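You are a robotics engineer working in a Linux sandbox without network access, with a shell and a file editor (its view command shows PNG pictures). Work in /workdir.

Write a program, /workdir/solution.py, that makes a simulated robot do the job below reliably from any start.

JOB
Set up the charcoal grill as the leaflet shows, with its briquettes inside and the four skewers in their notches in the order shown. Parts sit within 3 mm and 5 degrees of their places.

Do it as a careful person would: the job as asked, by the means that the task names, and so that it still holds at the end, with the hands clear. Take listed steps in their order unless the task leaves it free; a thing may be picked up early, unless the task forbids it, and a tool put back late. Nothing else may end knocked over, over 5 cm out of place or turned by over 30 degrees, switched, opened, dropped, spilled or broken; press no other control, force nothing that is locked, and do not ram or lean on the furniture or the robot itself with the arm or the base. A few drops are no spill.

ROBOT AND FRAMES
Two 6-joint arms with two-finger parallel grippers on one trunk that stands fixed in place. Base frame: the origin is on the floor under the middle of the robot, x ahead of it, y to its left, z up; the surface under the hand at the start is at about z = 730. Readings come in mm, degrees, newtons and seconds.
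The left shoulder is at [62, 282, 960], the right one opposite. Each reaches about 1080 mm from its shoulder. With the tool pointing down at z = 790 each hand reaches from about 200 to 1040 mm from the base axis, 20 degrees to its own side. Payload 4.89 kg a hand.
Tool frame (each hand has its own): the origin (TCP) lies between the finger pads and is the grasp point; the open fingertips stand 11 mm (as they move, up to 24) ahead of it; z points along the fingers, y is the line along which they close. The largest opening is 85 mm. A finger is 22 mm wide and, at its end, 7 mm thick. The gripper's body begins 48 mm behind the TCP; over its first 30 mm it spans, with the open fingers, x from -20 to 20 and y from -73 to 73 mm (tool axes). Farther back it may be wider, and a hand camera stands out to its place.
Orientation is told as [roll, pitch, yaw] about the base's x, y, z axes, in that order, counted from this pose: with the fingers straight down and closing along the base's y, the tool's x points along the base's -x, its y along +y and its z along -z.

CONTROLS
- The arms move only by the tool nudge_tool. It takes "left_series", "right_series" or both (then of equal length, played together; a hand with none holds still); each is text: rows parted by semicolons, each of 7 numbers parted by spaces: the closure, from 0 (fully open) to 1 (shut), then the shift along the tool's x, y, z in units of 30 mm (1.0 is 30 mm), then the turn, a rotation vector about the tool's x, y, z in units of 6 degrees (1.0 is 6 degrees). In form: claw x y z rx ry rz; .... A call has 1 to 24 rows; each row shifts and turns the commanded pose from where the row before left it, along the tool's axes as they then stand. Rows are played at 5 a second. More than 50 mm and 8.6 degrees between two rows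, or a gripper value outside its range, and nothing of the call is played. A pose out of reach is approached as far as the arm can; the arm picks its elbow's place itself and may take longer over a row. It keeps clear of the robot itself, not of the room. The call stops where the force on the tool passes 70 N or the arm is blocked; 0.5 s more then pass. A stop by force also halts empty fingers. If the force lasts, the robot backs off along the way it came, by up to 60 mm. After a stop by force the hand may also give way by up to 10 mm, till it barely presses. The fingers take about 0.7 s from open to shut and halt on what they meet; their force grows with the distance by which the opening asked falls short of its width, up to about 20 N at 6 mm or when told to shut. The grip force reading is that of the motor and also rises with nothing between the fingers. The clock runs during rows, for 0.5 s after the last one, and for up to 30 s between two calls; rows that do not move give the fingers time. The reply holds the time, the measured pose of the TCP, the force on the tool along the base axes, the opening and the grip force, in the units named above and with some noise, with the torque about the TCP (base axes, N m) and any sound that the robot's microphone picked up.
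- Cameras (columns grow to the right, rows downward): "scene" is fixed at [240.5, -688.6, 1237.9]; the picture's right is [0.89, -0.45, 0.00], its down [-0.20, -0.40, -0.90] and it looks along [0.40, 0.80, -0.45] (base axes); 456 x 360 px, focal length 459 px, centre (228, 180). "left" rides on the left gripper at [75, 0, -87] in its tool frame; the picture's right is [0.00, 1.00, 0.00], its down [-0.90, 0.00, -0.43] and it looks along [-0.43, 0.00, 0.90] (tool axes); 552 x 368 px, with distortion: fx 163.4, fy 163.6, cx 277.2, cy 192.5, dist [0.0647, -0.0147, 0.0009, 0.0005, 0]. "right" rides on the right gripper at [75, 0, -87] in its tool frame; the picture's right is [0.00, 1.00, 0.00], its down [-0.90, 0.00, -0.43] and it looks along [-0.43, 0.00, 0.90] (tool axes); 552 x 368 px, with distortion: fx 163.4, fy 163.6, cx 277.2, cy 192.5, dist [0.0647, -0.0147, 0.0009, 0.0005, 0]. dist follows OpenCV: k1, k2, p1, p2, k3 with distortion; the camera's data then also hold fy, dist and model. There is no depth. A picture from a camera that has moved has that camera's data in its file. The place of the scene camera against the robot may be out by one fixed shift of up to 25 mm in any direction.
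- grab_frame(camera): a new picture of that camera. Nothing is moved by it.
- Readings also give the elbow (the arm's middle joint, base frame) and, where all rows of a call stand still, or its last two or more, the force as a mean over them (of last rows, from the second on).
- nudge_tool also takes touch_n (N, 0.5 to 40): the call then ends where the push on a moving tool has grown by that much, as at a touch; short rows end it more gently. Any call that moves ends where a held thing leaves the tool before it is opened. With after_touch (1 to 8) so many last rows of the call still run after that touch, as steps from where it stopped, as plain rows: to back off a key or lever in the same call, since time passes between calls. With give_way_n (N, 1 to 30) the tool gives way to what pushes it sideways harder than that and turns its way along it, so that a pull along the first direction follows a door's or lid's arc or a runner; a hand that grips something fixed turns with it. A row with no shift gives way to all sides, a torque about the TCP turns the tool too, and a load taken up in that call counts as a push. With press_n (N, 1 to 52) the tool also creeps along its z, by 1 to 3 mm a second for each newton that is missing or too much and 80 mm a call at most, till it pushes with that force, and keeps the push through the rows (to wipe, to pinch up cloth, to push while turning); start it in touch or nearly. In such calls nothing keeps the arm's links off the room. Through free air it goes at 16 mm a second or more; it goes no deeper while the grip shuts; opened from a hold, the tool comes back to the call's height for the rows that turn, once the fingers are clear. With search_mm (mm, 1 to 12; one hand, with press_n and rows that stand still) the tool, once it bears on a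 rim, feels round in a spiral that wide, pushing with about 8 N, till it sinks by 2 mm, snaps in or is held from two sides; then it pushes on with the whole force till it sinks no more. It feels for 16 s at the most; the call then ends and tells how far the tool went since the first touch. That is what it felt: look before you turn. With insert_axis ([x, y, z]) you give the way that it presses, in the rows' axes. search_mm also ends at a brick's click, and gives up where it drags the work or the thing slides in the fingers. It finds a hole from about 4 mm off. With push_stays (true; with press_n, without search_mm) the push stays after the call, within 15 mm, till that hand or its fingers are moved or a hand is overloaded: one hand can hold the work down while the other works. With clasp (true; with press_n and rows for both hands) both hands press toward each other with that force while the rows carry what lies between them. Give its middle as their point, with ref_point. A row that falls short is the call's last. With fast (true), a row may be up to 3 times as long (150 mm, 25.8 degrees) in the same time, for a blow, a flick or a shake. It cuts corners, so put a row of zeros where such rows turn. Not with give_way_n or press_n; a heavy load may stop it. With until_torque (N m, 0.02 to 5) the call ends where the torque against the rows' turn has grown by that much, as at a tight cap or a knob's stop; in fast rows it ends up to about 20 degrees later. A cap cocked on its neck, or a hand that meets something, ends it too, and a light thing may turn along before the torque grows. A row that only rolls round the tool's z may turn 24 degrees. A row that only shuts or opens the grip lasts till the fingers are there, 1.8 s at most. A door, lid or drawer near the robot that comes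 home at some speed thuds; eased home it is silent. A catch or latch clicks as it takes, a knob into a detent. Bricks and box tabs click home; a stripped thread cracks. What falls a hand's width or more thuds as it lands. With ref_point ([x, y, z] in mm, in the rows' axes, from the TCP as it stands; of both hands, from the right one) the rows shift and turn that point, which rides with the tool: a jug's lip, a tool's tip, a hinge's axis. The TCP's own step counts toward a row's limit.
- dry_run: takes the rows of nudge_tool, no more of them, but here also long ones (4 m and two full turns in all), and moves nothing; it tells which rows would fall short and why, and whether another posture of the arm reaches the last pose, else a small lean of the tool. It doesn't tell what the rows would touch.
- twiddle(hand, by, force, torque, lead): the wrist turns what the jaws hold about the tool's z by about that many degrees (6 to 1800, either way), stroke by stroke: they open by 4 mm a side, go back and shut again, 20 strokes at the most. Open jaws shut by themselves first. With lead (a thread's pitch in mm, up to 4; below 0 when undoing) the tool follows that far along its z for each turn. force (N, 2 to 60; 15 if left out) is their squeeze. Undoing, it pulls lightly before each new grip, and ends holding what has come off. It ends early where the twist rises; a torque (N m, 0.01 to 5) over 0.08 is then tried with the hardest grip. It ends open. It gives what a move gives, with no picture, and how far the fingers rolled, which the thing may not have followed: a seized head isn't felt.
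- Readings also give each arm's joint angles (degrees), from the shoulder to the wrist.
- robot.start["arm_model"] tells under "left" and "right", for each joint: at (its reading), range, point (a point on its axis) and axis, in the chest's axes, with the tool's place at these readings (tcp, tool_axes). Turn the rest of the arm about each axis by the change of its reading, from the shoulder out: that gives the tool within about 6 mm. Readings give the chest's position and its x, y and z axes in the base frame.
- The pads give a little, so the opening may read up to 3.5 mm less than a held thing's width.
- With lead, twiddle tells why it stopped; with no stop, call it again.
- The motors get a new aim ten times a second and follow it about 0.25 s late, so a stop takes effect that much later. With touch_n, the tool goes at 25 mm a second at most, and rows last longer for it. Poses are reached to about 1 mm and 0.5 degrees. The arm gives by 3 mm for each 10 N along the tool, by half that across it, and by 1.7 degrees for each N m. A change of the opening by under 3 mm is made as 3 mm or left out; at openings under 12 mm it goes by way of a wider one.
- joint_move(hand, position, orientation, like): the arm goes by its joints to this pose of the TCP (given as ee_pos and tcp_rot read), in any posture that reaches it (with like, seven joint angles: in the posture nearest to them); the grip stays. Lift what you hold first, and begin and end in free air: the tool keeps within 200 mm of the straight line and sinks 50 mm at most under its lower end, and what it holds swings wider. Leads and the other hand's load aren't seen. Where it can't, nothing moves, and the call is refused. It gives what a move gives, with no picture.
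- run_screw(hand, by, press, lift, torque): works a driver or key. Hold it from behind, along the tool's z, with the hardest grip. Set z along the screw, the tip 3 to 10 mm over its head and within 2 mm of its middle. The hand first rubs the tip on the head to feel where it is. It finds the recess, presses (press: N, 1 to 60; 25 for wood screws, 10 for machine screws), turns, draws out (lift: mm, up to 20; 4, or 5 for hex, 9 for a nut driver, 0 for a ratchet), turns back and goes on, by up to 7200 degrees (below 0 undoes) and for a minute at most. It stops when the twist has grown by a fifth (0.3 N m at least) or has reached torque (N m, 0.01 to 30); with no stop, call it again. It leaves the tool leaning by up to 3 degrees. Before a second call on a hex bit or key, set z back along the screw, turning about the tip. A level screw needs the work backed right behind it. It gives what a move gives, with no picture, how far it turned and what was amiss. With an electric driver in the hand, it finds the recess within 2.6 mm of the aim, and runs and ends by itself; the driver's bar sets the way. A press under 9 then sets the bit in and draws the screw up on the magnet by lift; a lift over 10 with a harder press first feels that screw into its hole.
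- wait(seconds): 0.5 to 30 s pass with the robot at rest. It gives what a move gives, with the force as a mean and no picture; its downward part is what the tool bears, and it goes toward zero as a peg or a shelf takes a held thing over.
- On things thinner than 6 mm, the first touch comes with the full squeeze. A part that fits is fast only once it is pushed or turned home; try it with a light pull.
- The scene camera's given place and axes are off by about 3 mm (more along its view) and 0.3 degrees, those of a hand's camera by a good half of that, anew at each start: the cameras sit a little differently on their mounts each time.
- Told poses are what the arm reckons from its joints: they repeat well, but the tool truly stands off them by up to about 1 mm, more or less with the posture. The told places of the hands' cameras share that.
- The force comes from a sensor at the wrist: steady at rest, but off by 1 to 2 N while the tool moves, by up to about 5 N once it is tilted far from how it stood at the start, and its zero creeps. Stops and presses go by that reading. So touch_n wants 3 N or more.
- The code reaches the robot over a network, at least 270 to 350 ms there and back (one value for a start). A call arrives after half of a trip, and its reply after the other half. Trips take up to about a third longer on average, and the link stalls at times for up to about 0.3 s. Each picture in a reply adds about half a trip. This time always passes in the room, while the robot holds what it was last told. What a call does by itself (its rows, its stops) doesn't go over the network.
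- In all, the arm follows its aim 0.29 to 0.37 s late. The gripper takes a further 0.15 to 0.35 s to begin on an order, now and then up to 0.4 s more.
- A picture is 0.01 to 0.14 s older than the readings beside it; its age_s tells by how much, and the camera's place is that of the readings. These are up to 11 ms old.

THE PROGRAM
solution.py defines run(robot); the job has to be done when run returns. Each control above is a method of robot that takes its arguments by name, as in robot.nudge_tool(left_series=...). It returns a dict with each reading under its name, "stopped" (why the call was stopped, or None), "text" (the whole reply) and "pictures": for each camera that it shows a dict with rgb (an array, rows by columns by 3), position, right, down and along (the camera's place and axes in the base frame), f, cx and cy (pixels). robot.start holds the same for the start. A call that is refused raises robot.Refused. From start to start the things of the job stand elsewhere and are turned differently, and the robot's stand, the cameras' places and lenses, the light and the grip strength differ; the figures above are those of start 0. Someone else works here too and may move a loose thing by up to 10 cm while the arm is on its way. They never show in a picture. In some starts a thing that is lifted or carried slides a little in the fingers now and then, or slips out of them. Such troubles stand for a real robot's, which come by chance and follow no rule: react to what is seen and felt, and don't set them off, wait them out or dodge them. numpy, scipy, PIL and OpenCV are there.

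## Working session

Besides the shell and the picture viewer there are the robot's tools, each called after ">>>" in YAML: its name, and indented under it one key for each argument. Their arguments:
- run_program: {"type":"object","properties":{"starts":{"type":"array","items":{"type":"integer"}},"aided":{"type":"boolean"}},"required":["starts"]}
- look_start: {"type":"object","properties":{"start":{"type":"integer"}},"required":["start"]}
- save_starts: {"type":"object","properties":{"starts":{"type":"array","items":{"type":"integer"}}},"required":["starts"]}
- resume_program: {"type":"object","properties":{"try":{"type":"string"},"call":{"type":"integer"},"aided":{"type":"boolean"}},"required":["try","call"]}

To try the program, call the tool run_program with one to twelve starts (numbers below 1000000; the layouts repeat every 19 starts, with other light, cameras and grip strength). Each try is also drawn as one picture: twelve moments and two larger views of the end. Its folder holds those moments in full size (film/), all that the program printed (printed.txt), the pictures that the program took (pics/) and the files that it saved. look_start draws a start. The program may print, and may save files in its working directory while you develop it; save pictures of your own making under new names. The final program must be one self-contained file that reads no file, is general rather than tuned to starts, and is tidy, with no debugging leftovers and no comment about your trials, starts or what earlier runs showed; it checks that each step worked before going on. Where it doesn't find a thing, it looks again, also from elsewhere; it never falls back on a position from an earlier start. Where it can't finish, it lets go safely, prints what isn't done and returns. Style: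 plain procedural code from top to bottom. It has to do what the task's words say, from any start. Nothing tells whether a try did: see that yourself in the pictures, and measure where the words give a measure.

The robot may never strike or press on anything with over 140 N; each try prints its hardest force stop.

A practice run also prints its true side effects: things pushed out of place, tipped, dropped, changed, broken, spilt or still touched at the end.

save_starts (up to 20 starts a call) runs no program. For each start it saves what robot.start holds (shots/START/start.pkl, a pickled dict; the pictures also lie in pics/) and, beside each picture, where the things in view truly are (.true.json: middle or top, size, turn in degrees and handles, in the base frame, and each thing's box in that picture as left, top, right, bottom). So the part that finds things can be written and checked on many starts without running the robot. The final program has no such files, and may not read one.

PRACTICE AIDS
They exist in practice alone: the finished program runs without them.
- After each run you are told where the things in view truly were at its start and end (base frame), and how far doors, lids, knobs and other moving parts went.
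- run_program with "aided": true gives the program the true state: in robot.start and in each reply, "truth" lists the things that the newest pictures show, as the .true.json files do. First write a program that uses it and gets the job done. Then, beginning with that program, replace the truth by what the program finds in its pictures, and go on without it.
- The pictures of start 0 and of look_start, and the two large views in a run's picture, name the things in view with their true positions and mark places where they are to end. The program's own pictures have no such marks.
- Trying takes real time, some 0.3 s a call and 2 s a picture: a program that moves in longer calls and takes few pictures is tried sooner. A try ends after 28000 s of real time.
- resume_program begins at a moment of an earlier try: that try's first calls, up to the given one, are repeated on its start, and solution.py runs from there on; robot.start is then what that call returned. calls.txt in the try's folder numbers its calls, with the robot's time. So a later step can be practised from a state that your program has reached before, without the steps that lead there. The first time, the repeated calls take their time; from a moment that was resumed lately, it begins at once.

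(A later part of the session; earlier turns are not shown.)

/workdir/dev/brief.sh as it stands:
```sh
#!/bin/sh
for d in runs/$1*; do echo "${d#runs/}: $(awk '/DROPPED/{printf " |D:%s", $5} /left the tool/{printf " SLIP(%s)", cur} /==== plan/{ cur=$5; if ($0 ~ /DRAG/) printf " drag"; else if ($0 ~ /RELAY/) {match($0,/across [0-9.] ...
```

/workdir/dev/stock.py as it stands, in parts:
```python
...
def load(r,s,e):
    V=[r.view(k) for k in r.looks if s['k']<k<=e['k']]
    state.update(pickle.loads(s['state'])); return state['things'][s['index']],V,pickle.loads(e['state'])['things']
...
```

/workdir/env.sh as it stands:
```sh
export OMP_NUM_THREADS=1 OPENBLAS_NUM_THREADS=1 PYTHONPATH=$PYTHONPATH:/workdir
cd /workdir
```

```bash
cd /workdir && cat src/h_plan.py src/i_act.py
```

```text
# ---------------------------------------------------------------- planning a grasp

def grasp(frame, across, opening, cost=0, squeeze=0, tips=(0,)):
    """A way to hold a part. The frame's y is the closing line, and the fingertips reach down to its origin.

    across: the part's width there; opening: that of the fingers on the way in; squeeze: the one asked to grip it;
    tips: sideways leans that the part follows when it is gripped.
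    """
    return {'frame': frame, 'across': across, 'opening': opening, 'cost': cost, 'squeeze': squeeze, 'tips': tips}


def food_grasps(across, squeeze, opening, roll=0, cost=0):
    """A skewer is held by its middle piece, and gently: a full squeeze can break its stick."""
    return [grasp(pose(roll=roll) @ pose(z=depth), across, opening, cost + more, squeeze)
            for depth, more in ((-7.5, 0), (-5, 2))]


def wall_grasps(half):
    """By its faces from above or from an end, or across its height from a side."""
    tips, stations = (0, -14, 14), (0, 20 - half, half - 20)
    return ([grasp(pose(z=41), 10, 24)] + [grasp(pose(x, 0, 49), 10, 24, 4 + abs(x) / 20, tips=tips) for x in stations]
            + [grasp(pose(x, 0, 61), 10, 17, 9 + abs(x) / 20, tips=tips) for x in stations]
            + [grasp(pose(end * (half - 24), 0, 35, pitch=90 * end), 10, 24, 3, tips=tips) for end in (1, -1)]
            + [grasp(pose(x, depth * side, 35, roll=90 * side), 70, 78, 6 - depth + abs(x) / 20)
               for x, side, depth in product(stations, (1, -1), (3.6, -0.5))])


GRASPS = {
    'pan': [grasp(pose(z=7), 76, 85)],
    'grate': [grasp(pose(z=7.5), 74.8, 85), grasp(pose(z=11.8, yaw=90), 34, 50, 3)],
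    'briquette': [grasp(pose(z=6.8), 56, 72), grasp(pose(z=3.5, yaw=90), 27, 43, 1)],
    'short wall': wall_grasps(41.5)
                  + [grasp(pose(0, 3.6 * side, z, roll=90 * side) @ pose(yaw=90), 83, 85, 3 + abs(z - 35) / 10)
                     for z, side in product((35, 18, 52), (1, -1))],
    'long wall': wall_grasps(91.5),
    'rail': [grasp(pose(z=8), 3.8, 22, tips=(0, -8, 8, -14, 14))]
            + [grasp(pose(0, -2.9 * side, 2.9, roll=90 * side), 5.8, 18, 2) for side in (1, -1)],
    'tomato': food_grasps(27.5, 22, 42),
    'shallot': food_grasps(23, 17.5, 38),
    'garlic': food_grasps(26, 20.3, 34),
    'pepper': food_grasps(34, 29, 41, roll=23) + food_grasps(34, 29, 46, cost=6),
}
# For each kind: its places in the base's frame, the height above them at which it first comes near its guides,
# and the height from which on it may be let go.
PLACES = {
    'pan': ([pose(0, 0, 20)], 4.6, 2.8),
    'grate': ([pose(0, 0, 31.8)], 6.5, 2.8),
    'briquette': ([pose(x * 31.3, 0, 42.2) for x in (-2, 2, -1, 1, 0)], 9.8, 4.2),
    'short wall': ([pose(x, 0, 20, 90) for x in (-100.1, 100.1)], 70.3, 12),
    'long wall': ([pose(0, y, 20) for y in (-50, 50)], 70.3, 12),
    'rail': ([pose(0, y, 90.3) for y in (-50, 50)], 13.0, 2.8),
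    **{name: ([pose(66 - 44 * index, 0, 98.3, -90)], 12.2, 4.5) for index, name in enumerate(SKEWERS)},
}
STEEPEST = 58


def grips(name):
    """The hand's poses on a part: for each grasp both ways round, and with leans about the closing line."""
    for each in GRASPS[name]:
        back = pose(z=finger_reach(each['across']) - 4)
        for turn, lean, tip in product((0, 180), range(-56, 57, 8), each['tips']):
            pinch = each['frame'] @ pose(0, 0, 4 + 11 * abs(np.sin(np.radians(lean))) + abs(tip) / 10, turn, lean)
            yield dict(each, take=pinch @ pose(roll=tip) @ back, hold=pinch @ back, pinch=pinch,
                       cost=each['cost'] + abs(tip) / 4, release=min(each['across'] + 10, each['opening']),
                       load=carried(inverse(pinch @ back), KINDS[name]['corners']))


def room_at(hand, frame, opening, things, load=()):
    """The least room on the way down to a pose."""
    obstacles = room_solids() + solids_of(neighbours(things, frame, 450))
    top = travel_pose(frame, opening, load)[2, 3] - frame[2, 3]
    room = np.inf
    for height in (0, top, *np.arange(12, top, 25)):
        room = min(room, freedom(hand, drawn_back(frame, height), opening, obstacles))
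        if room < 0:
            break
    return room


def ways_to_take(thing, others):
    """The grips, each with its hand, for which the others leave room where the thing lies; the easiest first.

    A part that lies on its side may be righted in any way that leaves its looks unchanged.
    A grip that has failed more than once counts as harder.
    """
    name, options = thing['name'], []
    flips = KINDS[name]['flips'] if tilt_of(thing['pose']) > 60 else [np.eye(4)]
    for hand, flip, grip in product(SIDE, flips, grips(name)):
        take = flip @ grip['take']
        pick = thing['pose'] @ take
        if tilt_of(pick) < STEEPEST:
            _, roll, stretch, _ = posture(hand, pick)
            cost = grip['cost'] + tilt_of(pick) / 16 + stretch / 400 + 0.4 * (hand == state['parked']) + abs(roll) / 300
            cost += 3 * max(sum(difference(take, failed) < 10 for failed in thing['failed grips']) - 1, 0)
            options.append(dict(grip, take=take, flip=flip, thing=thing, hand=hand, roll=roll, cost=cost))
    for plan in sorted(options, key=lambda option: option['cost']):
        room = room_at(plan['hand'], thing['pose'] @ plan['take'], plan['opening'], others + [thing])
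        if room > 0.4:
            yield dict(plan, cost=plan['cost'] + 4 / room, least=plan['cost'])


def plan_transfer(plans, targets):
    """The best of the ways to take a thing, with the one of the targets to which it brings it, or None."""
    best = None
    for plan in plans:
        if best and plan['least'] >= best['cost']:
            break
        hand, others = plan['hand'], others_than(plan['thing'])
        for index, target in enumerate(targets):
            put = target @ plan['hold']
            cost = plan['cost'] + tilt_of(put) / 16 + index / 200
            if tilt_of(put) > STEEPEST or best and cost >= best['cost']:
                continue
            room = min(room_at(hand, put, plan[opening], others, plan['load']) for opening in ('across', 'release'))
            cost += abs(posture(hand, put)[1] - plan['roll']) / 200 + 2 / max(room, 0.5)
            if room > 0.5 and (not best or cost < best['cost']):
                best = dict(plan, target=target, cost=cost)
    return best


def free_spots(thing, rest, keep_off=()):
    """Poses on the bare table where the thing can be put down to be taken anew: for each yaw some of the roomiest."""
    front, _, right, left = state['table']
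    obstacles, shunned, spots = hulls_of(others_than(thing)), hulls_of(keep_off), []
    for yaw in range(0, 360, 45):
        skin, ranked = skin_of(thing['name'], pose(yaw=yaw) @ rest)[::8], []
        for x, y in product(np.arange(front + 70, front + 430, 30), np.arange(right + 170, left - 170, 30)):
            balls = skin + [x, y, 0, 0]
            room = min(clearance(balls, obstacles), clearance(balls, shunned) - 65, balls[:, 0].min() - front - 20)
            if room > 20:
                ranked.append((np.linalg.norm([x, y] - thing['pose'][:2, 3]) / 10 - min(room, 100), x, y))
        spots += [(rank, x, y, yaw) for rank, x, y in sorted(ranked)[:12:3]]
    return [pose(x, y, 0, yaw) @ rest for _, x, y, yaw in sorted(spots)]


def way_stations(name):
    """The attitudes in which a part may be put down on the table, the best first. A tipped rail falls onto its foot."""
    tipped = [pose(z=TABLE + 6.6, roll=42), pose(z=TABLE + 6.6, roll=-42)] if name == 'rail' else []
    on_other_end = [KINDS[name]['rests'][1] @ pose(yaw=180)] if 'wall' in name else []
    rests = KINDS[name]['rests']
    return [rests[0], *tipped, *on_other_end, *rests[1:]]


def plan_relay(thing, plans, rests, keep_off=()):
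    """The plan for putting a part down on the bare table, in the first of the attitudes that can be had, or None."""
    for rest in rests if plans else []:
        plan = plan_transfer(plans, free_spots(thing, rest, keep_off))
        if plan:
            return dict(plan, place=None)
    return None


def plan_anew(thing, others):
    return plan_relay(thing, list(ways_to_take(thing, others)), way_stations(thing['name']))


def plan_drag(thing, others):
    """The plan for pulling a part, with the shut fingertips on its back, to where it can be taken, or None."""
    above = middle_of(thing['name'], thing['pose']) + [0, 0, 200]
    back = above - [0, 0, min(first_hit(solids_of([thing]), above, np.array([[0, 0, -1]]))[0], 200)]
    skin, obstacles = skin_of(thing['name'], thing['pose']), solids_of(neighbours(others, thing['pose'], 400))
    least, yaw = min(clearance(skin, obstacles), 0) - 2, yaw_of(thing['pose'])
    touches = [(hand, pose(*back, yaw + turn, lean) @ pose(z=finger_reach(0)))
               for lean, hand, turn in product((0, 12, -12, 24, -24), SIDE, range(0, 360, 30))]
    touches = [(hand, touch) for hand, touch in touches if room_at(hand, touch, 0, others) > 2]
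    for length, turn in product((25, 50, 90, 140), np.arange(0, 360, 22.5)) if touches else []:
        steps = carried(pose(yaw=yaw + turn), np.linspace((0, 0, 0), (length, 0, 0), length // 8))
        if (on_table((skin[:, :3] + back) / 2 + steps[-1])
                and all(clearance(skin + [*step, 0], obstacles) > least for step in steps)
                and any(ways_to_take(dict(thing, pose=pose(*0.7 * steps[-1]) @ thing['pose']), others))):
            for hand, touch in touches:
                if all(room_at(hand, pose(*step) @ touch, 0, others) > 2 for step in steps[::-1]):
                    return {'thing': thing, 'hand': hand, 'touch': touch, 'pull': pose(*steps[-1])}
    return None


def gap_between(thing, other):
    return clearance(skin_of(thing['name'], thing['pose']), hulls_of([other]))


def plan_setback(thing, loose):
    """The plan for a part that can't go straight to its place: onto the bare table, if need be after its neighbours."""
    gaps = [gap_between(thing, other) for other in loose]
    near = [loose[index] for index in np.argsort(gaps) if gaps[index] < 80 and loose[index] is not thing][:3]
    for planner, count in product((plan_anew, plan_drag), range(len(near) + 1)):
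        plan = planner(thing, others_than(thing, *near[:count]))
        if plan and count:
            other = near[count - 1]
            ways = list(ways_to_take(other, others_than(other)))
            plan = plan_relay(other, ways, KINDS[other['name']]['rests'][:1], [thing])
        if plan:
            return plan
    raise Trouble('the %s cannot be reached' % thing['name'])


def next_move(name):
    """The plan for a loose part of a kind. Parts of other kinds that have fallen onto the base are cleared first."""
    base = the('base')
    loose = [thing for thing in state['things'] if thing['name'] in PLACES and thing['place'] is None]
    for thing in loose:
        if thing['name'] != name and thing['fallen'] and gap_between(thing, base) < 0:
            return plan_setback(thing, loose)
    wanted = sorted((thing for thing in loose if thing['name'] == name),
                    key=lambda thing: (not thing['fallen'], np.linalg.norm(thing['pose'][:2, 3] - base['pose'][:2, 3])))
    targets = [base['pose'] @ place for place in free_places(name)]
    for thing in wanted[:1] if wanted[0]['fallen'] else wanted:
        plan = plan_transfer(ways_to_take(thing, others_than(thing)), targets)
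        if plan:
            return dict(plan, place=inverse(base['pose']) @ plan['target'])
    return plan_setback(wanted[0], loose)


# ---------------------------------------------------------------- taking and placing

HARD_TO_SEE = ('briquette', 'short wall', 'long wall')
NUDGES = [(0, 0), (0, 0), (1.3, 0), (-1.3, 0), (0, 1.3), (0, -1.3)]


def withdraw(hand, load=()):
    start = state['aim'][hand]
    move(hand, drawn_back(start, 28), 9, still=0)
    above = travel_pose(state['aim'][hand], width(hand), load)
    if above[2, 3] > state['aim'][hand][2, 3]:
        move(hand, above, 25)


def close_on(plan):
    """Shuts the fingers on the thing; True if they hold it. They follow food that turns between them, step by step."""
    hand = plan['hand']
    set_opening(hand, plan['squeeze'])
    while plan['squeeze'] > 8 and width(hand) < plan['squeeze'] + 2.2:
        plan.update(across=width(hand), squeeze=plan['squeeze'] - 3.2)
        set_opening(hand, plan['squeeze'])
    return holding(plan)


def pick_up(plan):
    """Takes the thing and lifts it. False if it wasn't where the plan had it, or didn't come."""
    hand, thing, planned = plan['hand'], plan['thing'], plan['thing']['pose']
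    take_turn(hand)
    state['opening'][hand] = plan['opening']
    travel(hand, travel_pose(drawn_back(planned @ plan['take'], 30), plan['opening']))
    above = max(top_of(thing) + 22 - (planned @ plan['flip'] @ plan['pinch'])[2, 3], 25)
    for stage in range(2):
        if not sight(thing, look(hand)):
            take_stock(thing)
            return False
        if difference(planned, thing['pose']) > 6:
            return False
        hold = thing['pose'] @ plan['take']
        move(hand, drawn_back(hold, above), 25, still=2 - stage)
    descent = [drawn_back(hold, height) for height in np.linspace(above, 0, int(above / 4) + 2)[1:]]
    if play(hand, descent, touch_n=6) or not close_on(plan):
        thing['failed grips'].append(plan['take'])
        set_opening(hand, plan['opening'])
        withdraw(hand)
        take_stock(thing)
        return False
    plan['held'] = plan['taken'] = inverse(plan['hold'])
    plan['origin'], state['held'] = thing['pose'] @ plan['flip'], plan
    withdraw(hand, plan['load'])
    return True


def sight_in_hand(plan, view):
    """Measures how the thing sits in the fingers. False if it has slid and shows too little to tell just where to."""
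    thing, own, down = plan['thing'], [dict(view, camera=view['mount'])], -view['where'][2, :3]
    name = thing['name']
    slack, margin = ((1, 0.3, 4, 0.3, 0.5, 0.3), 0.2) if name in HARD_TO_SEE else ((5, 0.3, 4, 0.3, 4, 0.3), 0.15)
    near, near_edges = fit(name, plan['taken'], own, (0.5, 0.2, 0.4, 0.2, 0.3, 0.2), pivot=plan['pinch'])
    sunk = [pose(*depth * down) @ plan['taken'] for depth in (0, 7, 15, 23)]
    far, far_edges = max((fit(name, guess, own, slack, pivot=plan['pinch']) for guess in sunk), key=lambda got: got[1])
    slid = far_edges > max(near_edges + margin, 0.5)
    plan['held'] = far if slid and name not in HARD_TO_SEE else near
    thing['pose'] = view['where'] @ plan['held']
    return not slid or difference(plan['held'], far) < 4.5 or thing['tries'] > 5


def way_in(name):
    """The legs by which a part goes in: steps (x, y, z, pitch, roll) against its place, and whether a touch ends them.

    A wall dips one end between its guides first, and the pan one corner; that is slid home before the part is levelled.
    """
    entry = PLACES[name][1]
    if name == 'pan':
        return [([(-2.5, -2.5, 14, 1.5, -3), (-2.5, -2.5, 5.6, 1.5, -3)], True), ([(1.4, 1.4, 5.6, 1.5, -3)], False),
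                ([(1.2, 1.2, 2.2, 0, 0), (0.4, 0.4, 1.8, 0, 0)], False), ([(0.4, 0.4, -3, 0, 0)], True)]
    steps = [(0, 0, entry + 5, 0, 0), (0, 0, max(entry - 6, 3.5), 0, 0)]
    if 'wall' in name:
        dip = np.degrees(4 / KINDS[name]['corners'][:, 0].max())
        steps = [(-2.2, 0, entry + 9, dip, 0), (-2.2, 0, entry - 0.5, dip, 0), (0.8, 0, entry - 0.5, dip, 0),
                 (0.8, 0, entry - 5, 0, 0), (0, 0, entry - 12, 0, 0)]
    return [(steps + [(0, 0, 3, 0, 0), (0, 0, -3, 0, 0)], True)]


def let_go(plan):
    hand = plan['hand']
    settle(plan['thing'], read_pose(hand) @ plan['held'], anew=True)
    state['held'] = None
    set_opening(hand, plan['release'])
    withdraw(hand)


def set_down(plan, where):
    """Lowers the held thing until it stands at a pose outside the grill, and lets go."""
    hand, goal = plan['hand'], where @ inverse(plan['held'])
    travel(hand, travel_pose(goal, plan['across'], plan['load']), plan['load'])
    move(hand, raised(goal, -4), 5, still=0, touch_n=6)
    let_go(plan)
    settle(plan['thing'], where, anew=True)
    plan['thing']['fallen'] = tilt_of(where) > 5 or where is plan['origin'] and plan['thing']['fallen']
    if tilt_of(where) > 5 or 'wall' in plan['thing']['name']:
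        take_stock(plan['thing'])


def put_aside(plan):
    """Puts the held thing back, or on the bare table if it had fallen."""
    aside = plan['thing']['fallen'] and plan_relay(plan['thing'], [plan], way_stations(plan['thing']['name']))
    set_down(plan, aside['target'] if aside else plan['origin'])


def insert(plan):
    """Brings the held thing to its place. Tells whether it is 'in', 'blocked' or has 'slid', or the base is 'gone'."""
    hand, thing, base = plan['hand'], plan['thing'], the('base')
    legs, (_, entry, near_enough) = way_in(thing['name']), PLACES[thing['name']]
    first = legs[0][0][0]

    def goal(x, y, z, pitch, roll):
        nudge = pose(*NUDGES[thing['misses'] % len(NUDGES)])
        return base['pose'] @ plan['place'] @ nudge @ pose(x, y, z, 0, pitch, roll) @ inverse(plan['held'])

    travel(hand, travel_pose(goal(*first), plan['across'], plan['load']), plan['load'])
    for _ in range(2):
        for stage in range(2):
            view = look(hand)
            if not sight_in_hand(plan, view):
                return 'slid'
            if not sight_base([view]) and stage:
                return 'gone'
            start = goal(*first)
            move(hand, raised(start, max(state['aim'][hand][2, 3] - start[2, 3], 0)), still=1)
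            if state['aim'][hand][2, 3] > start[2, 3] + 6 and move(hand, start, 6.5, touch_n=6):
                return 'blocked'
        last = np.array(first)
        for steps, gently in legs:
            frames = []
            for step in np.array(steps):
                pace = 4.5 if step[2] >= 3 and last[2] < entry - 5.5 else 1.5
                rows = np.linspace(last, step, int(np.linalg.norm(step - last) / pace) + 2)[1:]
                frames += [goal(*row) for row in rows]
                last = step
            if play(hand, frames, still=0, **{'touch_n': 5 + 2 * min(thing['misses'], 3)} if gently else {}):
                break
        if read_pose(hand)[2, 3] - goal(0, 0, 0, 0, 0)[2, 3] < near_enough:
            let_go(plan)
            return 'in'
        thing['misses'] += 1
        move(hand, raised(state['aim'][hand], start[2, 3] + 4 - state['aim'][hand][2, 3]), 8)
    return 'blocked'


def confirm(plan):
    """Notes the thing as fitted if it shows in its place, and takes stock if not. A wall is seen from both sides."""
    hand, thing, above = plan['hand'], plan['thing'], state['aim'][plan['hand']]
    views = [look_from(hand, travel_pose(above @ pose(y=side), width(hand))) for side in (-60, 60)
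             if 'wall' in thing['name']] or [look(hand)]
    sight_base(views, (3, 3, 0.7, 0.3, 0.3, 2))
    seat = the('base')['pose'] @ plan['place']
    frame, edges, _ = judge(thing['name'], seat, views, others_than(thing), (4, 4, 2, 2, 2, 4))
    if edges > 0.55 and difference(seat, frame) < 4.8:
        thing.update(place=plan['place'], pose=seat)
    else:
        take_stock(thing)


def drag(plan):
    hand, thing = plan['hand'], plan['thing']
    take_turn(hand)
    set_opening(hand, 0)
    travel(hand, travel_pose(plan['touch'], 0))
    if move(hand, raised(plan['touch'], -12), 5, still=0, touch_n=5):
        move(hand, plan['pull'] @ state['aim'][hand], 7, press_n=9)
        state['aim'][hand], thing['pose'] = read_pose(hand), plan['pull'] @ thing['pose']
    withdraw(hand)
    take_stock(thing)


def carry_out(plan):
    hand, thing = plan['hand'], plan['thing']
    if not pick_up(plan):
        return
    steady = sight_in_hand(plan, look(hand))
    if plan['place'] is None:
        set_down(plan, plan['target'])
        return
    outcome = insert(plan) if steady else 'slid'
    if outcome == 'in':
        confirm(plan)
        return
    put_aside(plan)
    if outcome == 'gone' or outcome == 'blocked' and thing['misses'] != 2:
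        take_stock(the('base'))


STEPS = ['pan', 'grate', 'briquette', 'short wall', 'long wall', 'rail', *SKEWERS]


def steps_left():
    return [name for name in STEPS if free_places(name)]


def assemble():
    while steps_left():
        plan = next_move(steps_left()[0])
        thing = plan['thing']
        thing['tries'] += 1
        if thing['tries'] > 14:
            raise Trouble('the %s would not go in' % thing['name'])
        try:
            (drag if 'pull' in plan else carry_out)(plan)
        except Slipped:
            let_go(plan)
            thing['failed grips'].append(plan['take'])
            thing.update(fallen=True, pose=raised(thing['pose'], TABLE - thing['pose'][2, 3]))
            take_stock(thing)
        if not steps_left():
            take_stock(the('base'))


def give_up(reason):
    """Lowers what is still held until it rests, lets go, and tells what isn't done."""
    plan = state['held']
    if plan:
        state['held'], frame = None, read_pose(plan['hand'])
        move(plan['hand'], raised(frame, TABLE - 4 - carried(frame, plan['load'])[:, 2].min()), 5, still=0, touch_n=6)
        let_go(plan)
    print('Stopped: %s. Not in place: %s.' % (reason, ', '.join(steps_left())))


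def run(robot):
    state.update(robot=robot, reply=robot.start, things=[], white={}, parked=None, held=None,
                 opening={hand: FULL_OPENING for hand in SIDE}, mount={hand: CAMERA_MOUNT for hand in SIDE})
    state['aim'] = {hand: read_pose(hand) for hand in SIDE}
    state['told mount'] = {hand: inverse(read_pose(hand)) @ told_camera(robot.start['pictures'][hand]) for hand in SIDE}
    try:
        measure_table()
        find_everything()
        base = the('base')
        if base['pose'][1, 0] < 0:
            base['pose'] = base['pose'] @ pose(yaw=180)
        assemble()
        take_turn(state['parked'])
    except (Trouble, robot.Refused) as reason:
        give_up(reason)
```

```bash
cd /workdir && . ./env.sh && cat tmp/calls.py dev/restock.py; sed -n '388,398p' runs/033_start845/calls.txt | cut -c1-400; python tmp/calls.py 033_start845 389 395 2>&1 | cut -c1-600; sh dev/brief.sh 033
```

```text
import pickle,sys
d=pickle.load(open('runs/%s/log.pkl'%sys.argv[1],'rb'))
for k in range(int(sys.argv[2]),int(sys.argv[3])+1):
    m,kw,r=d['log'][k-1]
    if m=='grab_frame': print(k,'look'); continue
    key=[x for x in kw if 'series' in x][0]; h=key.split('_')[0]; rows=kw[key].split(';')
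    print(k,len(rows),'ask %.1f'%(85*(1-float(rows[0].split()[0]))),r[h+'_ee_pos'],'w',r[h+'_grip_width'],'F',r[h+'_grasp_force'],r[h+'_force'],(r['stopped'] or '')[:150])
"""Repeats the first round of a logged take_stock with the current code. Arguments: RUN:K (K = call at which it ended)."""
from dev.stock import *
import dev.lab as L
def terr(v,x):
    T=[t for t in v['truth'] or [] if NAMES.get(t['name'])==x['name']]
    if not T: return '?'
    c=middle_of(x['name'],x['pose']); t=min(T,key=lambda t:np.linalg.norm(t['centre']-c)); return '%.1f mm tilt %d/%.0f'%(np.linalg.norm(t['centre']-c),t['tilt'],tilt_of(x['pose']))
class Stop(Exception): pass
def restock(r,s,e):
    t,V,after=load(r,s,e); rounds=[V[:4]]; before=[x['pose'].copy() for x in state['things']]
    def lr(c):
        if not rounds: raise Stop
        return rounds.pop()
    L.look_round=lr; t0=time.time(); more=''
    try: take_stock(t)
    except Stop: more='MORE'
    print(os.path.basename(r.dir),e['k'],more,'%.0fs'%(time.time()-t0),'; '.join('%s %s%s'%(x['name'],terr(V[3],x),' placed'*(x['place'] is not None)) for x,b in zip(state['things'],before) if x['name'] in PLACES and (x is t or difference(b,x['pose'])>3)),flush=True)
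    return t,V
if __name__=='__main__':
    for a in sys.argv[1:]:
        if ':' in a: run,k=a.split(':'); restock(*find_case(run,int(k)))
        else:
            for r,s,e in cases(os.path.basename(a)):
                if 'wall' in pickle.loads(s['state'])['things'][s['index']]['name']: restock(r,s,e)
388 928.6 s nudge_tool
389 931.2 s nudge_tool
390 931.6 s grab_frame
391 937.9 s nudge_tool
392 942.4 s nudge_tool
393 948.3 s nudge_tool
394 953.6 s nudge_tool
395 955.8 s nudge_tool
396 957.8 s nudge_tool
397 960.5 s nudge_tool
389 8 ask 0.0 [724.9, -162.5, 892.0] w 7.2 F 28.5 [0.1, 0.1, -0.1] 
390 look
391 24 ask 0.0 [520.0, -68.7, 921.7] w 7.2 F 28.6 [-1.4, 0.5, -1.7] 
392 22 ask 0.0 [502.5, 388.3, 920.8] w 6.8 F 28.4 [-2.1, 0.1, -1.8] 
393 24 ask 0.0 [503.8, 387.8, 828.0] w 6.8 F 28.7 [-2.1, 0.9, -1.6] 
394 20 ask 0.0 [503.5, 388.5, 758.2] w 6.8 F 28.6 [-1.6, -0.1, 0.6] stopped in row 20 (right hand): the force on the tool changed by as much as was asked; the commanded pose now lies on the row's line, as far along as 
395 4 ask 15.8 [503.4, 388.5, 758.3] w 15.6 F 0.1 [-1.8, 0.2, 0.8] 
033_start836:  |D:pan TROUBLE
033_start837:  SLIP(grate) H(briquette) H(briquette) slid(briquette) r27 H(short) |D:long
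033_start838:  |D:pan |D:rail |D:rail
033_start839:  |D:grate r27 |D:short |D:pepper
033_start840:  |D:pan SLIP(grate) pf(briquette) r27 H(long) pf(briquette) H(long) slid(long) SLIP(rail) |D:rail SLIP(rail) |D:tomato
033_start841:  pf(grate) r27 r27 |D:pepper
033_start842:  |D:pan r27 |D:tomato r23 pf(tomato) drag SLIP(garlic)
033_start843:  |D:grate H(briquette) slid(briquette) r27 H(long) SLIP(rail) |D:pepper
033_start844:  SLIP(briquette) H(briquette) slid(briquette) SLIP(briquette) |D:short r83 |D:short H(short) slid(short) SLIP(rail) blk(rail) |D:pepper
033_start845:  SLIP(grate) blk(briquette) SLIP(briquette) SLIP(rail) r5.8 TROUBLE
033_start846:  |D:grate SLIP(grate) SLIP(briquette) H(briquette) r27 SLIP(briquette) blk(briquette) r27
033_start847:  |D:pan TROUBLE
```

View /workdir/runs/033_start845/film.png

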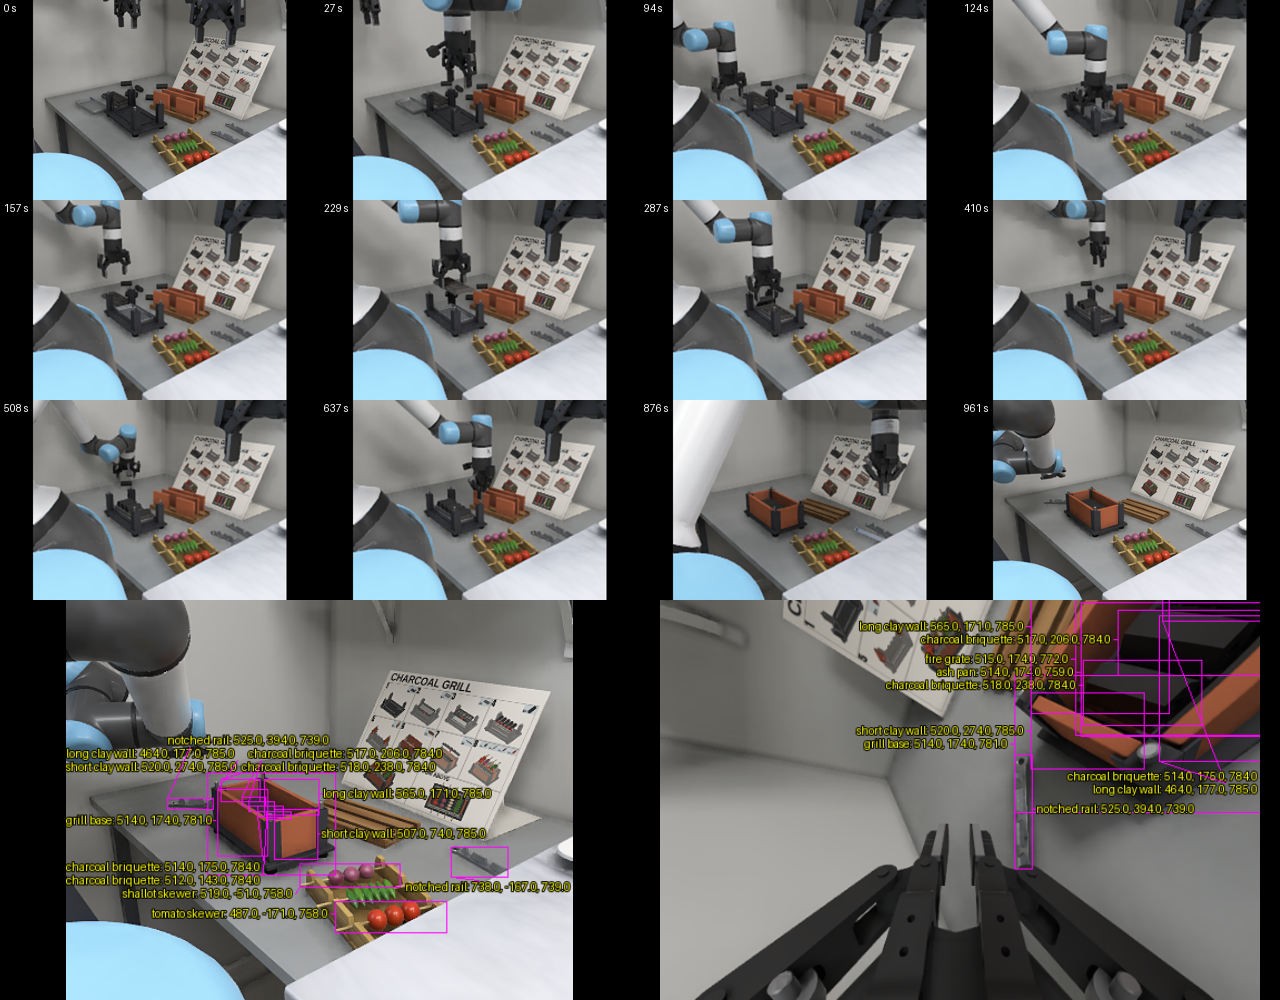

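```bash
cd /workdir && . ./env.sh && python - <<'E'
import pickle
d=pickle.load(open('runs/033_start845/log.pkl','rb'))
m,kw,r=d['log'][391]
for k,v in r.items():
    if k not in('pictures','truth'): print(k,str(v)[:900])
E
grep -l "FELL SHORT" runs/0[2-3]*/log.txt; grep -h -B3 "FELL SHORT" runs/0[2-3]*/log.txt | cut -c1-160 | head -40; cat dev/stock.py | head -60
```

```text
stopped None
text time_s: 942.4
left_ee_pos: [345.2, 427.8, 1079.9]
left_tcp_rot: [-0.1, 0.2, 0.2]
left_force: [1.0, 0.0, -0.9]
left_ft_torque: [0.0, 0.12, -0.01]
left_grip_width: 14.0
left_grasp_force: 0.0
left_joint angles: [-29.6, -34.3, 0.0, 122.6, 88.1, 90.0, -29.4]
left_elbow: [-145.1, 295.8, 1311.0]
right_ee_pos: [502.5, 388.3, 920.8]
right_tcp_rot: [-52.4, 20.8, 110.0]
right_force: [-2.1, 0.1, -1.8]
right_ft_torque: [0.05, -0.05, 0.03]
right_grip_width: 6.8
right_grasp_force: 28.4
right_joint angles: [63.5, 62.8, 0.0, 50.6, 150.0, 134.6, -72.2]
right_elbow: [222.2, -79.0, 1154.1]
right hand out of reach, approached as far as the arm can: row 16 (row 16: the arm would meet the other arm; short by 9.0 mm and 0.0 degrees)
right joints allow a turn about the tool's z of: [240.0, -100.0]
chest position: [0.2, 0.0, 959.9]
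chest axes: [[1.0, 0.0, -0.0001], [0.0, 1.0, 0.0], [0.0001, 0.0, 1.0]]
time_s 942.4
left_ee_pos [345.2, 427.8, 1079.9]
left_tcp_rot [-0.1, 0.2, 0.2]
left_force [1.0, 0.0, -0.9]
left_ft_torque [0.0, 0.12, -0.01]
left_grip_width 14.0
left_grasp_force 0.0
left_joint angles [-29.6, -34.3, 0.0, 122.6, 88.1, 90.0, -29.4]
left_elbow [-145.1, 295.8, 1311.0]
right_ee_pos [502.5, 388.3, 920.8]
right_tcp_rot [-52.4, 20.8, 110.0]
right_force [-2.1, 0.1, -1.8]
right_ft_torque [0.05, -0.05, 0.03]
right_grip_width 6.8
right_grasp_force 28.4
right_joint angles [63.5, 62.8, 0.0, 50.6, 150.0, 134.6, -72.2]
right_elbow [222.2, -79.0, 1154.1]
right hand out of reach, approached as far as the arm can row 16 (row 16: the arm would meet the other arm; short by 9.0 mm and 0.0 degrees)
right joints allow a turn about the tool's z of [240.0, -100.0]
chest position [0.2, 0.0, 959.9]
chest axes [[1.0, 0.0, -0.0001], [0.0, 1.0, 0.0], [0.0001, 0.0, 1.0]]
runs/021_start408/log.txt
runs/022_start417/log.txt
runs/026_start603/log.txt
runs/033_start845/log.txt
[310 730s] !! STOCK -> long wall [656. 171.2 735. 90. -0. -89.1] ERR [-2.6 -13. -0.1] 0.9 tilt 71/90.0
[310 730s] ==== plan DRAG RELAY long wall [656. 171.2 735. 90. -0. -89.1] left [621. 170.6 764.5 0. 0. -150. ] [2.3 -140. ]
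[316 781s]    call left {'touch_n': 5} [620.6, 169.2, 780.8] F [-0.2, -1.4, 1.0] w 0.0 TOUCH 3 
[317 788s] !! FELL SHORT
--
[453 1214s]     fit long wall d [-4.5 -13.1 -0.4 -0.1 0.3 2.3] 0.84 
[453 1214s]     fit long wall d [-0.9 -4.9 -0.1 -0. -0. 0.4] 0.11 
[453 1214s]   HELD long wall True d [-0.1 0.2 -0.1 0. 0.1 0.1] w 69.9 F 39.0 nominal 
[456 1226s] !! FELL SHORT
--
[370 851s] !! STOCK -> rail [682.9 53.1 793.4 -150.6 31.7 -74.1] ERR [0.2 -0.4 -0.9] -0.1 tilt 138/42.1
[370 851s] ==== plan DRAG RELAY rail [682.9 53.1 793.4 -150.6 31.7 -74.1] left [686.1 58.3 823.4 0. 0. 0. ] [6.9 -24. ]
[374 869s]    call left {'touch_n': 5} [688.1, 58.5, 824.6] F [0.8, 0.1, -0.2] w 0.0 TOUCH 20 
[375 876s] !! FELL SHORT
--
[434 1064s]  pick_up -> False
[434 1064s] ==== plan DRAG RELAY rail [682.3 53.5 793.7 -165. 31.8 -74.9] left [683.3 58.6 821.8 0. 0. 0. ] [49.6 -6.4]
[438 1082s]    call left {'touch_n': 5} [685.1, 58.7, 823.7] F [0.2, -0.6, 0.1] w 0.0 TOUCH 21 
[439 1091s] !! FELL SHORT
--
[404 1007s]  set_down -> None
[404 1007s] ==== plan DRAG RELAY long wall [718.6 169.7 734.7 3.9 0.2 -90.8] left [716.3 169.6 829.2 0. 0. -90.8] [17.4 -17.9]
[408 1038s]    call left {'touch_n': 5} [716.9, 169.8, 830.8] F [-1.2, 0.0, 1.3] w 0.0 TOUCH 16 
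[409 1044s] !! FELL SHORT
--
[434 1125s] !! STOCK -> long wall [719. 170.3 734.2 4.1 0. -90.7] ERR [-0.5 11.2 -4.7] 0.3 tilt 16/4.1
[434 1125s] ==== plan DRAG RELAY long wall [719. 170.3 734.2 4.1 0. -90.7] left [716.5 170.3 828.7 0. 0. -90.7] [17.5 -17.9]
[438 1168s]    call left {'touch_n': 5} [716.1, 170.9, 831.1] F [-0.6, 0.1, 1.3] w 0.0 TOUCH 16 
[439 1174s] !! FELL SHORT
--
[452 1209s] !! STOCK -> long wall [721.4 170. 734.7 5.9 0.3 -91. ] ERR [-0.1 13.3 -4.9] 0.0 tilt 16/6.0
[452 1209s] ==== plan DRAG RELAY long wall [721.4 170. 734.7 5.9 0.3 -91. ] left [717.8 169.9 829.2 0. 0. -91. ] [17.4 -18. ]
[456 1252s]    call left {'touch_n': 5} [718.1, 170.9, 830.5] F [0.3, -1.2, 2.3] w 0.0 TOUCH 17 
[457 1258s] !! FELL SHORT
--
[469 1290s] !! STOCK -> long wall [720.8 170.1 734.9 5.7 0.4 -91. ] ERR [-0.2 12.9 -4.6] -0.0 tilt 16/5.7
[469 1290s] ==== plan DRAG RELAY long wall [720.8 170.1 734.9 5.7 0.4 -91. ] left [717.3 170. 829.4 0. 0. -91. ] [17.4 -18. ]
[473 1332s]    call left {'touch_n': 5} [717.5, 170.3, 830.5] F [-0.6, -0.2, 1.2] w 0.0 TOUCH 15 
[474 1339s] !! FELL SHORT
--
from dev.rl import *
def cases(run):
    r=Run(run); S=r.d['states']
    for i,s in enumerate(S):
        if s['tag']=='stock':
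            e=next((x for x in S[i+1:] if x['tag']=='stocked'),None)
            if e: yield r,s,e
def load(r,s,e):
    V=[r.view(k) for k in r.looks if s['k']<k<=e['k']]
    state.update(pickle.loads(s['state'])); return state['things'][s['index']],V,pickle.loads(e['state'])['things']
def find_case(run,k):
    return next(c for c in cases(run) if c[2]['k']==k)
def show(V,name,f,scale=2,n=4):
    out=[]
    for v in V[:n]:
        im=overlay(v,[(name,f)],scale,crop=False); c=(project(v['lens'],carried(inverse(v['camera']),middle_of(name,f)))*scale).astype(int)
        im=cv2.copyMakeBorder(im,200,200,200,200,0); c=np.clip(c,0,[552*scale,368*scale]); out.append(im[c[1]+50:c[1]+350,c[0]:c[0]+400])
    return out
if __name__=='__main__':
    rows=[]
    for a in sys.argv[1:]:
        run,k=a.split(':'); r,s,e=find_case(run,int(k)); t,V,after=load(r,s,e); o=show(V,t['name'],after[s['index']]['pose']); o+=[o[0]*0]*(4-len(o)); rows.append(np.hstack(o))
    cv2.imwrite('tmp/m.png',np.vstack(rows))
```

```bash
cd /workdir && . ./env.sh && grep -H "STOCK -> \(pan\|grate\)" runs/0[1-3]*/log.txt | cut -c1-170
```

```text
runs/018_start309/log.txt:[49 126s] !! STOCK -> pan [514.2 477.8 728.3 -0.7 -0.1 -74.7] ERR [0.2 0.3 -1.7] 0.3 tilt 0/0.7
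runs/018_start309/log.txt:[98 232s] !! STOCK -> grate [663.4 367.2 729.5 0.7 0.1 -87.5] ERR [0.8 0.3 -0.5] -0.5 tilt 0/0.7
runs/018_start310/log.txt:[42 118s] !! STOCK -> pan [564.6 465.9 730.1 1.8 -0.5 -85.2] ERR [0.1 0.4 -0. ] -0.2 tilt 0/1.9
runs/019_start313/log.txt:[55 162s] !! STOCK -> pan [456. 481.6 729.9 -0. 0. -86. ] ERR [0.4 0. -0.1] 0.0 tilt 0/0.0
runs/019_start313/log.txt:[101 273s] !! STOCK -> grate [572.2 401.4 729.2 0. 0. -90.6] ERR [0.6 0.2 -0.9] 0.4 tilt 0/0.1
runs/019_start315/log.txt:[64 175s] !! STOCK -> pan [394.7 325.6 730.8 -0. -0. -125.4] ERR [-2.5 -0.9 0.8] -0.4 tilt 180/0.0
runs/019_start315/log.txt:[87 259s] !! STOCK -> pan [391.4 328.6 753.7 168.7 -0.5 55.3] ERR [3.2 -2.3 -6.5] 0.3 tilt 180/11.3
runs/019_start315/log.txt:[108 319s] !! STOCK -> grate [579. 383.4 730.7 0. 0. -95.7] ERR [-1.4 -0.1 0.7] 0.3 tilt 0/0.0
runs/019_start315/log.txt:[139 403s] !! STOCK -> grate [522.6 158.9 750.9 -0.9 0.1 -94.8] ERR [-0.9 0.6 0.9] 0.2 tilt 0/0.9
runs/019_start317/log.txt:[51 133s] !! STOCK -> pan [540.6 297.7 729.8 -0.1 -0.1 2.7] ERR [-0.5 -1.2 -0.3] -0.3 tilt 0/0.1
runs/019_start317/log.txt:[111 306s] !! STOCK -> grate [633.3 335.6 741. -18.2 -0.3 16.5] ERR [0.2 -1. 1.3] 0.5 tilt 18/18.2
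runs/019_start320/log.txt:[56 146s] !! STOCK -> pan [667.4 102. 752.7 -5.9 2.3 -89.4] ERR [0.4 0.6 -2.3] -0.4 tilt 4/6.4
runs/019_start320/log.txt:[78 212s] !! STOCK -> pan [669.3 102. 749.4 0.1 -0. 91.4] ERR [-1. -0.3 -3.6] 0.4 tilt 2/0.1
runs/019_start320/log.txt:[105 289s] !! STOCK -> grate [672.2 94.3 759.5 -0.1 -0.4 -89.4] ERR [0.6 0.2 -2.6] -0.4 tilt 0/0.4
runs/019_start322/log.txt:[64 179s] !! STOCK -> pan [614.2 432. 730. -0. -0. -88.8] ERR [-0. 0.2 -0.1] 0.2 tilt 0/0.0
runs/019_start322/log.txt:[122 333s] !! STOCK -> grate [757.8 435.8 729.7 -0. 0. 68.8] ERR [-1.2 -0.2 -0.4] -0.2 tilt 0/0.0
runs/019_start323/log.txt:[75 192s] !! STOCK -> grate [629.8 474.7 729.9 -0. -0. 66.7] ERR [0.1 -0.8 -0.1] -0.3 tilt 0/0.0
runs/021_start400/log.txt:[51 136s] !! STOCK -> pan [387.9 310.5 730.1 0. 0. -87.6] ERR [0.5 0.9 0. ] -0.6 tilt 0/0.1
runs/021_start406/log.txt:[53 137s] !! STOCK -> pan [548.4 393.1 730. 0. -0. 82.6] ERR [-0.9 -0.5 -0. ] -0.4 tilt 0/0.0
runs/021_start410/log.txt:[44 111s] !! STOCK -> pan [428.2 313.9 730. -0. 0. 33.8] ERR [1. -0.7 -0. ] -0.2 tilt 0/0.0
runs/021_start410/log.txt:[90 219s] !! STOCK -> grate [578.6 380.5 730.1 0. 0. -90.9] ERR [0.5 0.6 0. ] 0.1 tilt 0/0.1
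runs/022_start412/log.txt:[87 232s] !! STOCK -> grate [733. 512.5 730. -0. -0. -4.5] ERR [1.1 -0.4 -0. ] 0.5 tilt 0/0.0
runs/022_start414/log.txt:[57 140s] !! STOCK -> pan [584.8 319.9 754.7 -4.4 1.2 -87.9] ERR [-0.7 -0.5 -0.4] 0.1 tilt 4/4.6
runs/022_start414/log.txt:[115 283s] !! STOCK -> grate [684.4 516.5 730. -0. -0. 79.2] ERR [0.4 0.7 -0. ] 0.2 tilt 0/0.0
runs/022_start414/log.txt:[141 368s] !! STOCK -> grate [659.9 613.1 730.1 -0.1 0. 78.6] ERR [0.1 0.1 0. ] -0.4 tilt 0/0.1
runs/022_start415/log.txt:[111 300s] !! STOCK -> pan [673.5 126.9 788.4 141.8 1.2 -92.3] ERR [-2.3 -3.1 0.9] -0.3 tilt 40/38.3
runs/022_start418/log.txt:[56 141s] !! STOCK -> pan [571.6 105.6 754.1 -4.2 1.6 -93.1] ERR [0.7 0.3 -0.9] -0.1 tilt 4/4.5
runs/022_start418/log.txt:[108 269s] !! STOCK -> grate [573.8 101.8 760.5 0. -0. 88.3] ERR [-0.2 0.2 -1.5] 0.3 tilt 0/0.1
runs/022_start419/log.txt:[65 182s] !! STOCK -> pan [414.8 237.6 740.9 17.8 0.6 -127.4] ERR [0.3 1. 0.1] -0.4 tilt 16/17.8
runs/022_start419/log.txt:[115 302s] !! STOCK -> grate [524.8 129. 761.2 0.2 -0.1 86. ] ERR [-1. 0.1 -0.9] -0.0 tilt 0/0.3
runs/022_start420/log.txt:[51 131s] !! STOCK -> pan [475.3 429.3 730.1 -0. 0.1 55.7] ERR [-0.1 0.8 0.1] -0.3 tilt 0/0.1
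runs/022_start420/log.txt:[109 281s] !! STOCK -> grate [628.5 415.8 743.8 6.4 7.4 85. ] ERR [0.8 1.4 0.6] 0.0 tilt 10/9.7
runs/022_start421/log.txt:[65 176s] !! STOCK -> pan [603.4 378.6 730.1 0. -0. -91.1] ERR [0.3 0.4 0.1] -0.1 tilt 0/0.0
runs/022_start421/log.txt:[122 321s] !! STOCK -> grate [684.2 317.5 775.5 -147.5 9.1 87. ] ERR [-0.5 0.6 -0.6] 0.0 tilt 146/33.6
runs/022_start422/log.txt:[53 144s] !! STOCK -> pan [443.3 395.9 730.1 -0. 0.1 -87. ] ERR [0.2 0.3 0. ] 0.0 tilt 0/0.1
runs/022_start422/log.txt:[99 252s] !! STOCK -> grate [559.7 348.5 730. -0. -0. 77.2] ERR [-0.3 -0.8 -0. ] 0.2 tilt 0/0.0
runs/022_start423/log.txt:[52 143s] !! STOCK -> pan [512.8 477.4 730.1 -0.1 -0.1 -74.3] ERR [0.5 -0.3 0.1] -0.3 tilt 0/0.1
runs/022_start423/log.txt:[112 306s] !! STOCK -> grate [655.9 318.6 738. 0.7 -5.4 -92.5] ERR [0.6 -0.1 0.9] -0.5 tilt 5/5.4
runs/023_start501/log.txt:[70 172s] !! STOCK -> grate [617.2 387.6 730.1 0. -0. -92.7] ERR [0.4 0.2 0. ] 0.3 tilt 0/0.0
runs/023_start507/log.txt:[70 180s] !! STOCK -> grate [613.6 425.3 730.3 0. -0.1 -6.4] ERR [-1.4 0.1 0.3] -0.4 tilt 0/0.1
runs/026_start603/log.txt:[77 187s] !! STOCK -> grate [492.5 164.2 764.3 -0.6 2.3 -97.9] ERR [1.1 0.7 -0.7] 0.1 tilt 2/2.3
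runs/031_start812/log.txt:[80 215s] !! STOCK -> grate [482.1 394.2 730.1 0. 0.1 -88. ] ERR [-0.1 0.1 0. ] 0.0 tilt 0/0.1
runs/031_start816/log.txt:[45 123s] !! STOCK -> pan [644.9 492.5 730.1 0.1 0.1 -90.1] ERR [0.5 -0.1 0.1] -0.1 tilt 0/0.1
runs/032_start830/log.txt:[44 119s] !! STOCK -> pan [536.6 364.5 730. 0. 0. 2.7] ERR [-0.4 -0.5 -0. ] -0.3 tilt 0/0.0
runs/032_start831/log.txt:[69 173s] !! STOCK -> grate [513.1 379.9 730.3 0. 0. -101.6] ERR [1. 0.4 0.2] 0.4 tilt 0/0.0
runs/033_start836/log.txt:[50 129s] !! STOCK -> pan [429.8 304.6 747.9 -180. 0. 94.6] ERR [0.9 -4.2 0. ] -0.4 tilt 0/0.0
runs/033_start837/log.txt:[81 202s] !! STOCK -> grate [524.4 126.6 761.1 0. 0. -92.7] ERR [-0.7 0.3 -1. ] 0.3 tilt 0/0.0
runs/033_start838/log.txt:[52 137s] !! STOCK -> pan [476.6 429.5 730.1 -0. 0. 56.8] ERR [-0.4 1.5 0. ] -0.2 tilt 0/0.1
runs/033_start839/log.txt:[78 195s] !! STOCK -> grate [666.3 182.5 789.5 -1.1 -21.7 81.7] ERR [-0.5 -0.5 -1.2] 0.7 tilt 21/21.8
runs/033_start840/log.txt:[53 142s] !! STOCK -> pan [442.9 395. 730. -0. -0. -87.4] ERR [1.1 0.8 -0. ] -0.4 tilt 0/0.0
runs/033_start840/log.txt:[103 260s] !! STOCK -> grate [518.4 123.3 760.6 -0.1 -0. 23. ] ERR [0.1 -0.8 -1.4] 0.0 tilt 0/0.1
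runs/033_start841/log.txt:[80 215s] !! STOCK -> grate [582.7 389.1 730. 0. -0. -81.4] ERR [-1.1 -0.1 -0. ] 0.6 tilt 0/0.0
runs/033_start842/log.txt:[66 192s] !! STOCK -> pan [570.8 382.6 730.1 0.1 0. -88.6] ERR [-0.6 -0.2 0. ] 0.4 tilt 0/0.1
runs/033_start843/log.txt:[87 227s] !! STOCK -> grate [643.2 306.9 736.8 -2.9 -3.6 -90.2] ERR [1.4 0.7 -0.4] -0.2 tilt 5/4.6
runs/033_start845/log.txt:[76 192s] !! STOCK -> grate [572.4 401.7 730.2 0. -0.1 -90.9] ERR [0.3 -0.6 0.2] 0.1 tilt 0/0.1
runs/033_start846/log.txt:[88 238s] !! STOCK -> grate [682.4 303.4 736. -2.1 3.8 57.6] ERR [0.4 -0.2 -1. ] 0.6 tilt 5/4.4
runs/033_start846/log.txt:[112 308s] !! STOCK -> grate [619. 102.7 761.3 -0.1 -0.1 88.6] ERR [-0.3 -0. -0.8] -0.4 tilt 0/0.1
runs/033_start847/log.txt:[113 316s] !! STOCK -> pan [537.9 196. 799.5 -114. -4. 74. ] ERR [-11.3 2.2 -16.4] 1.0 tilt 90/66.0
```

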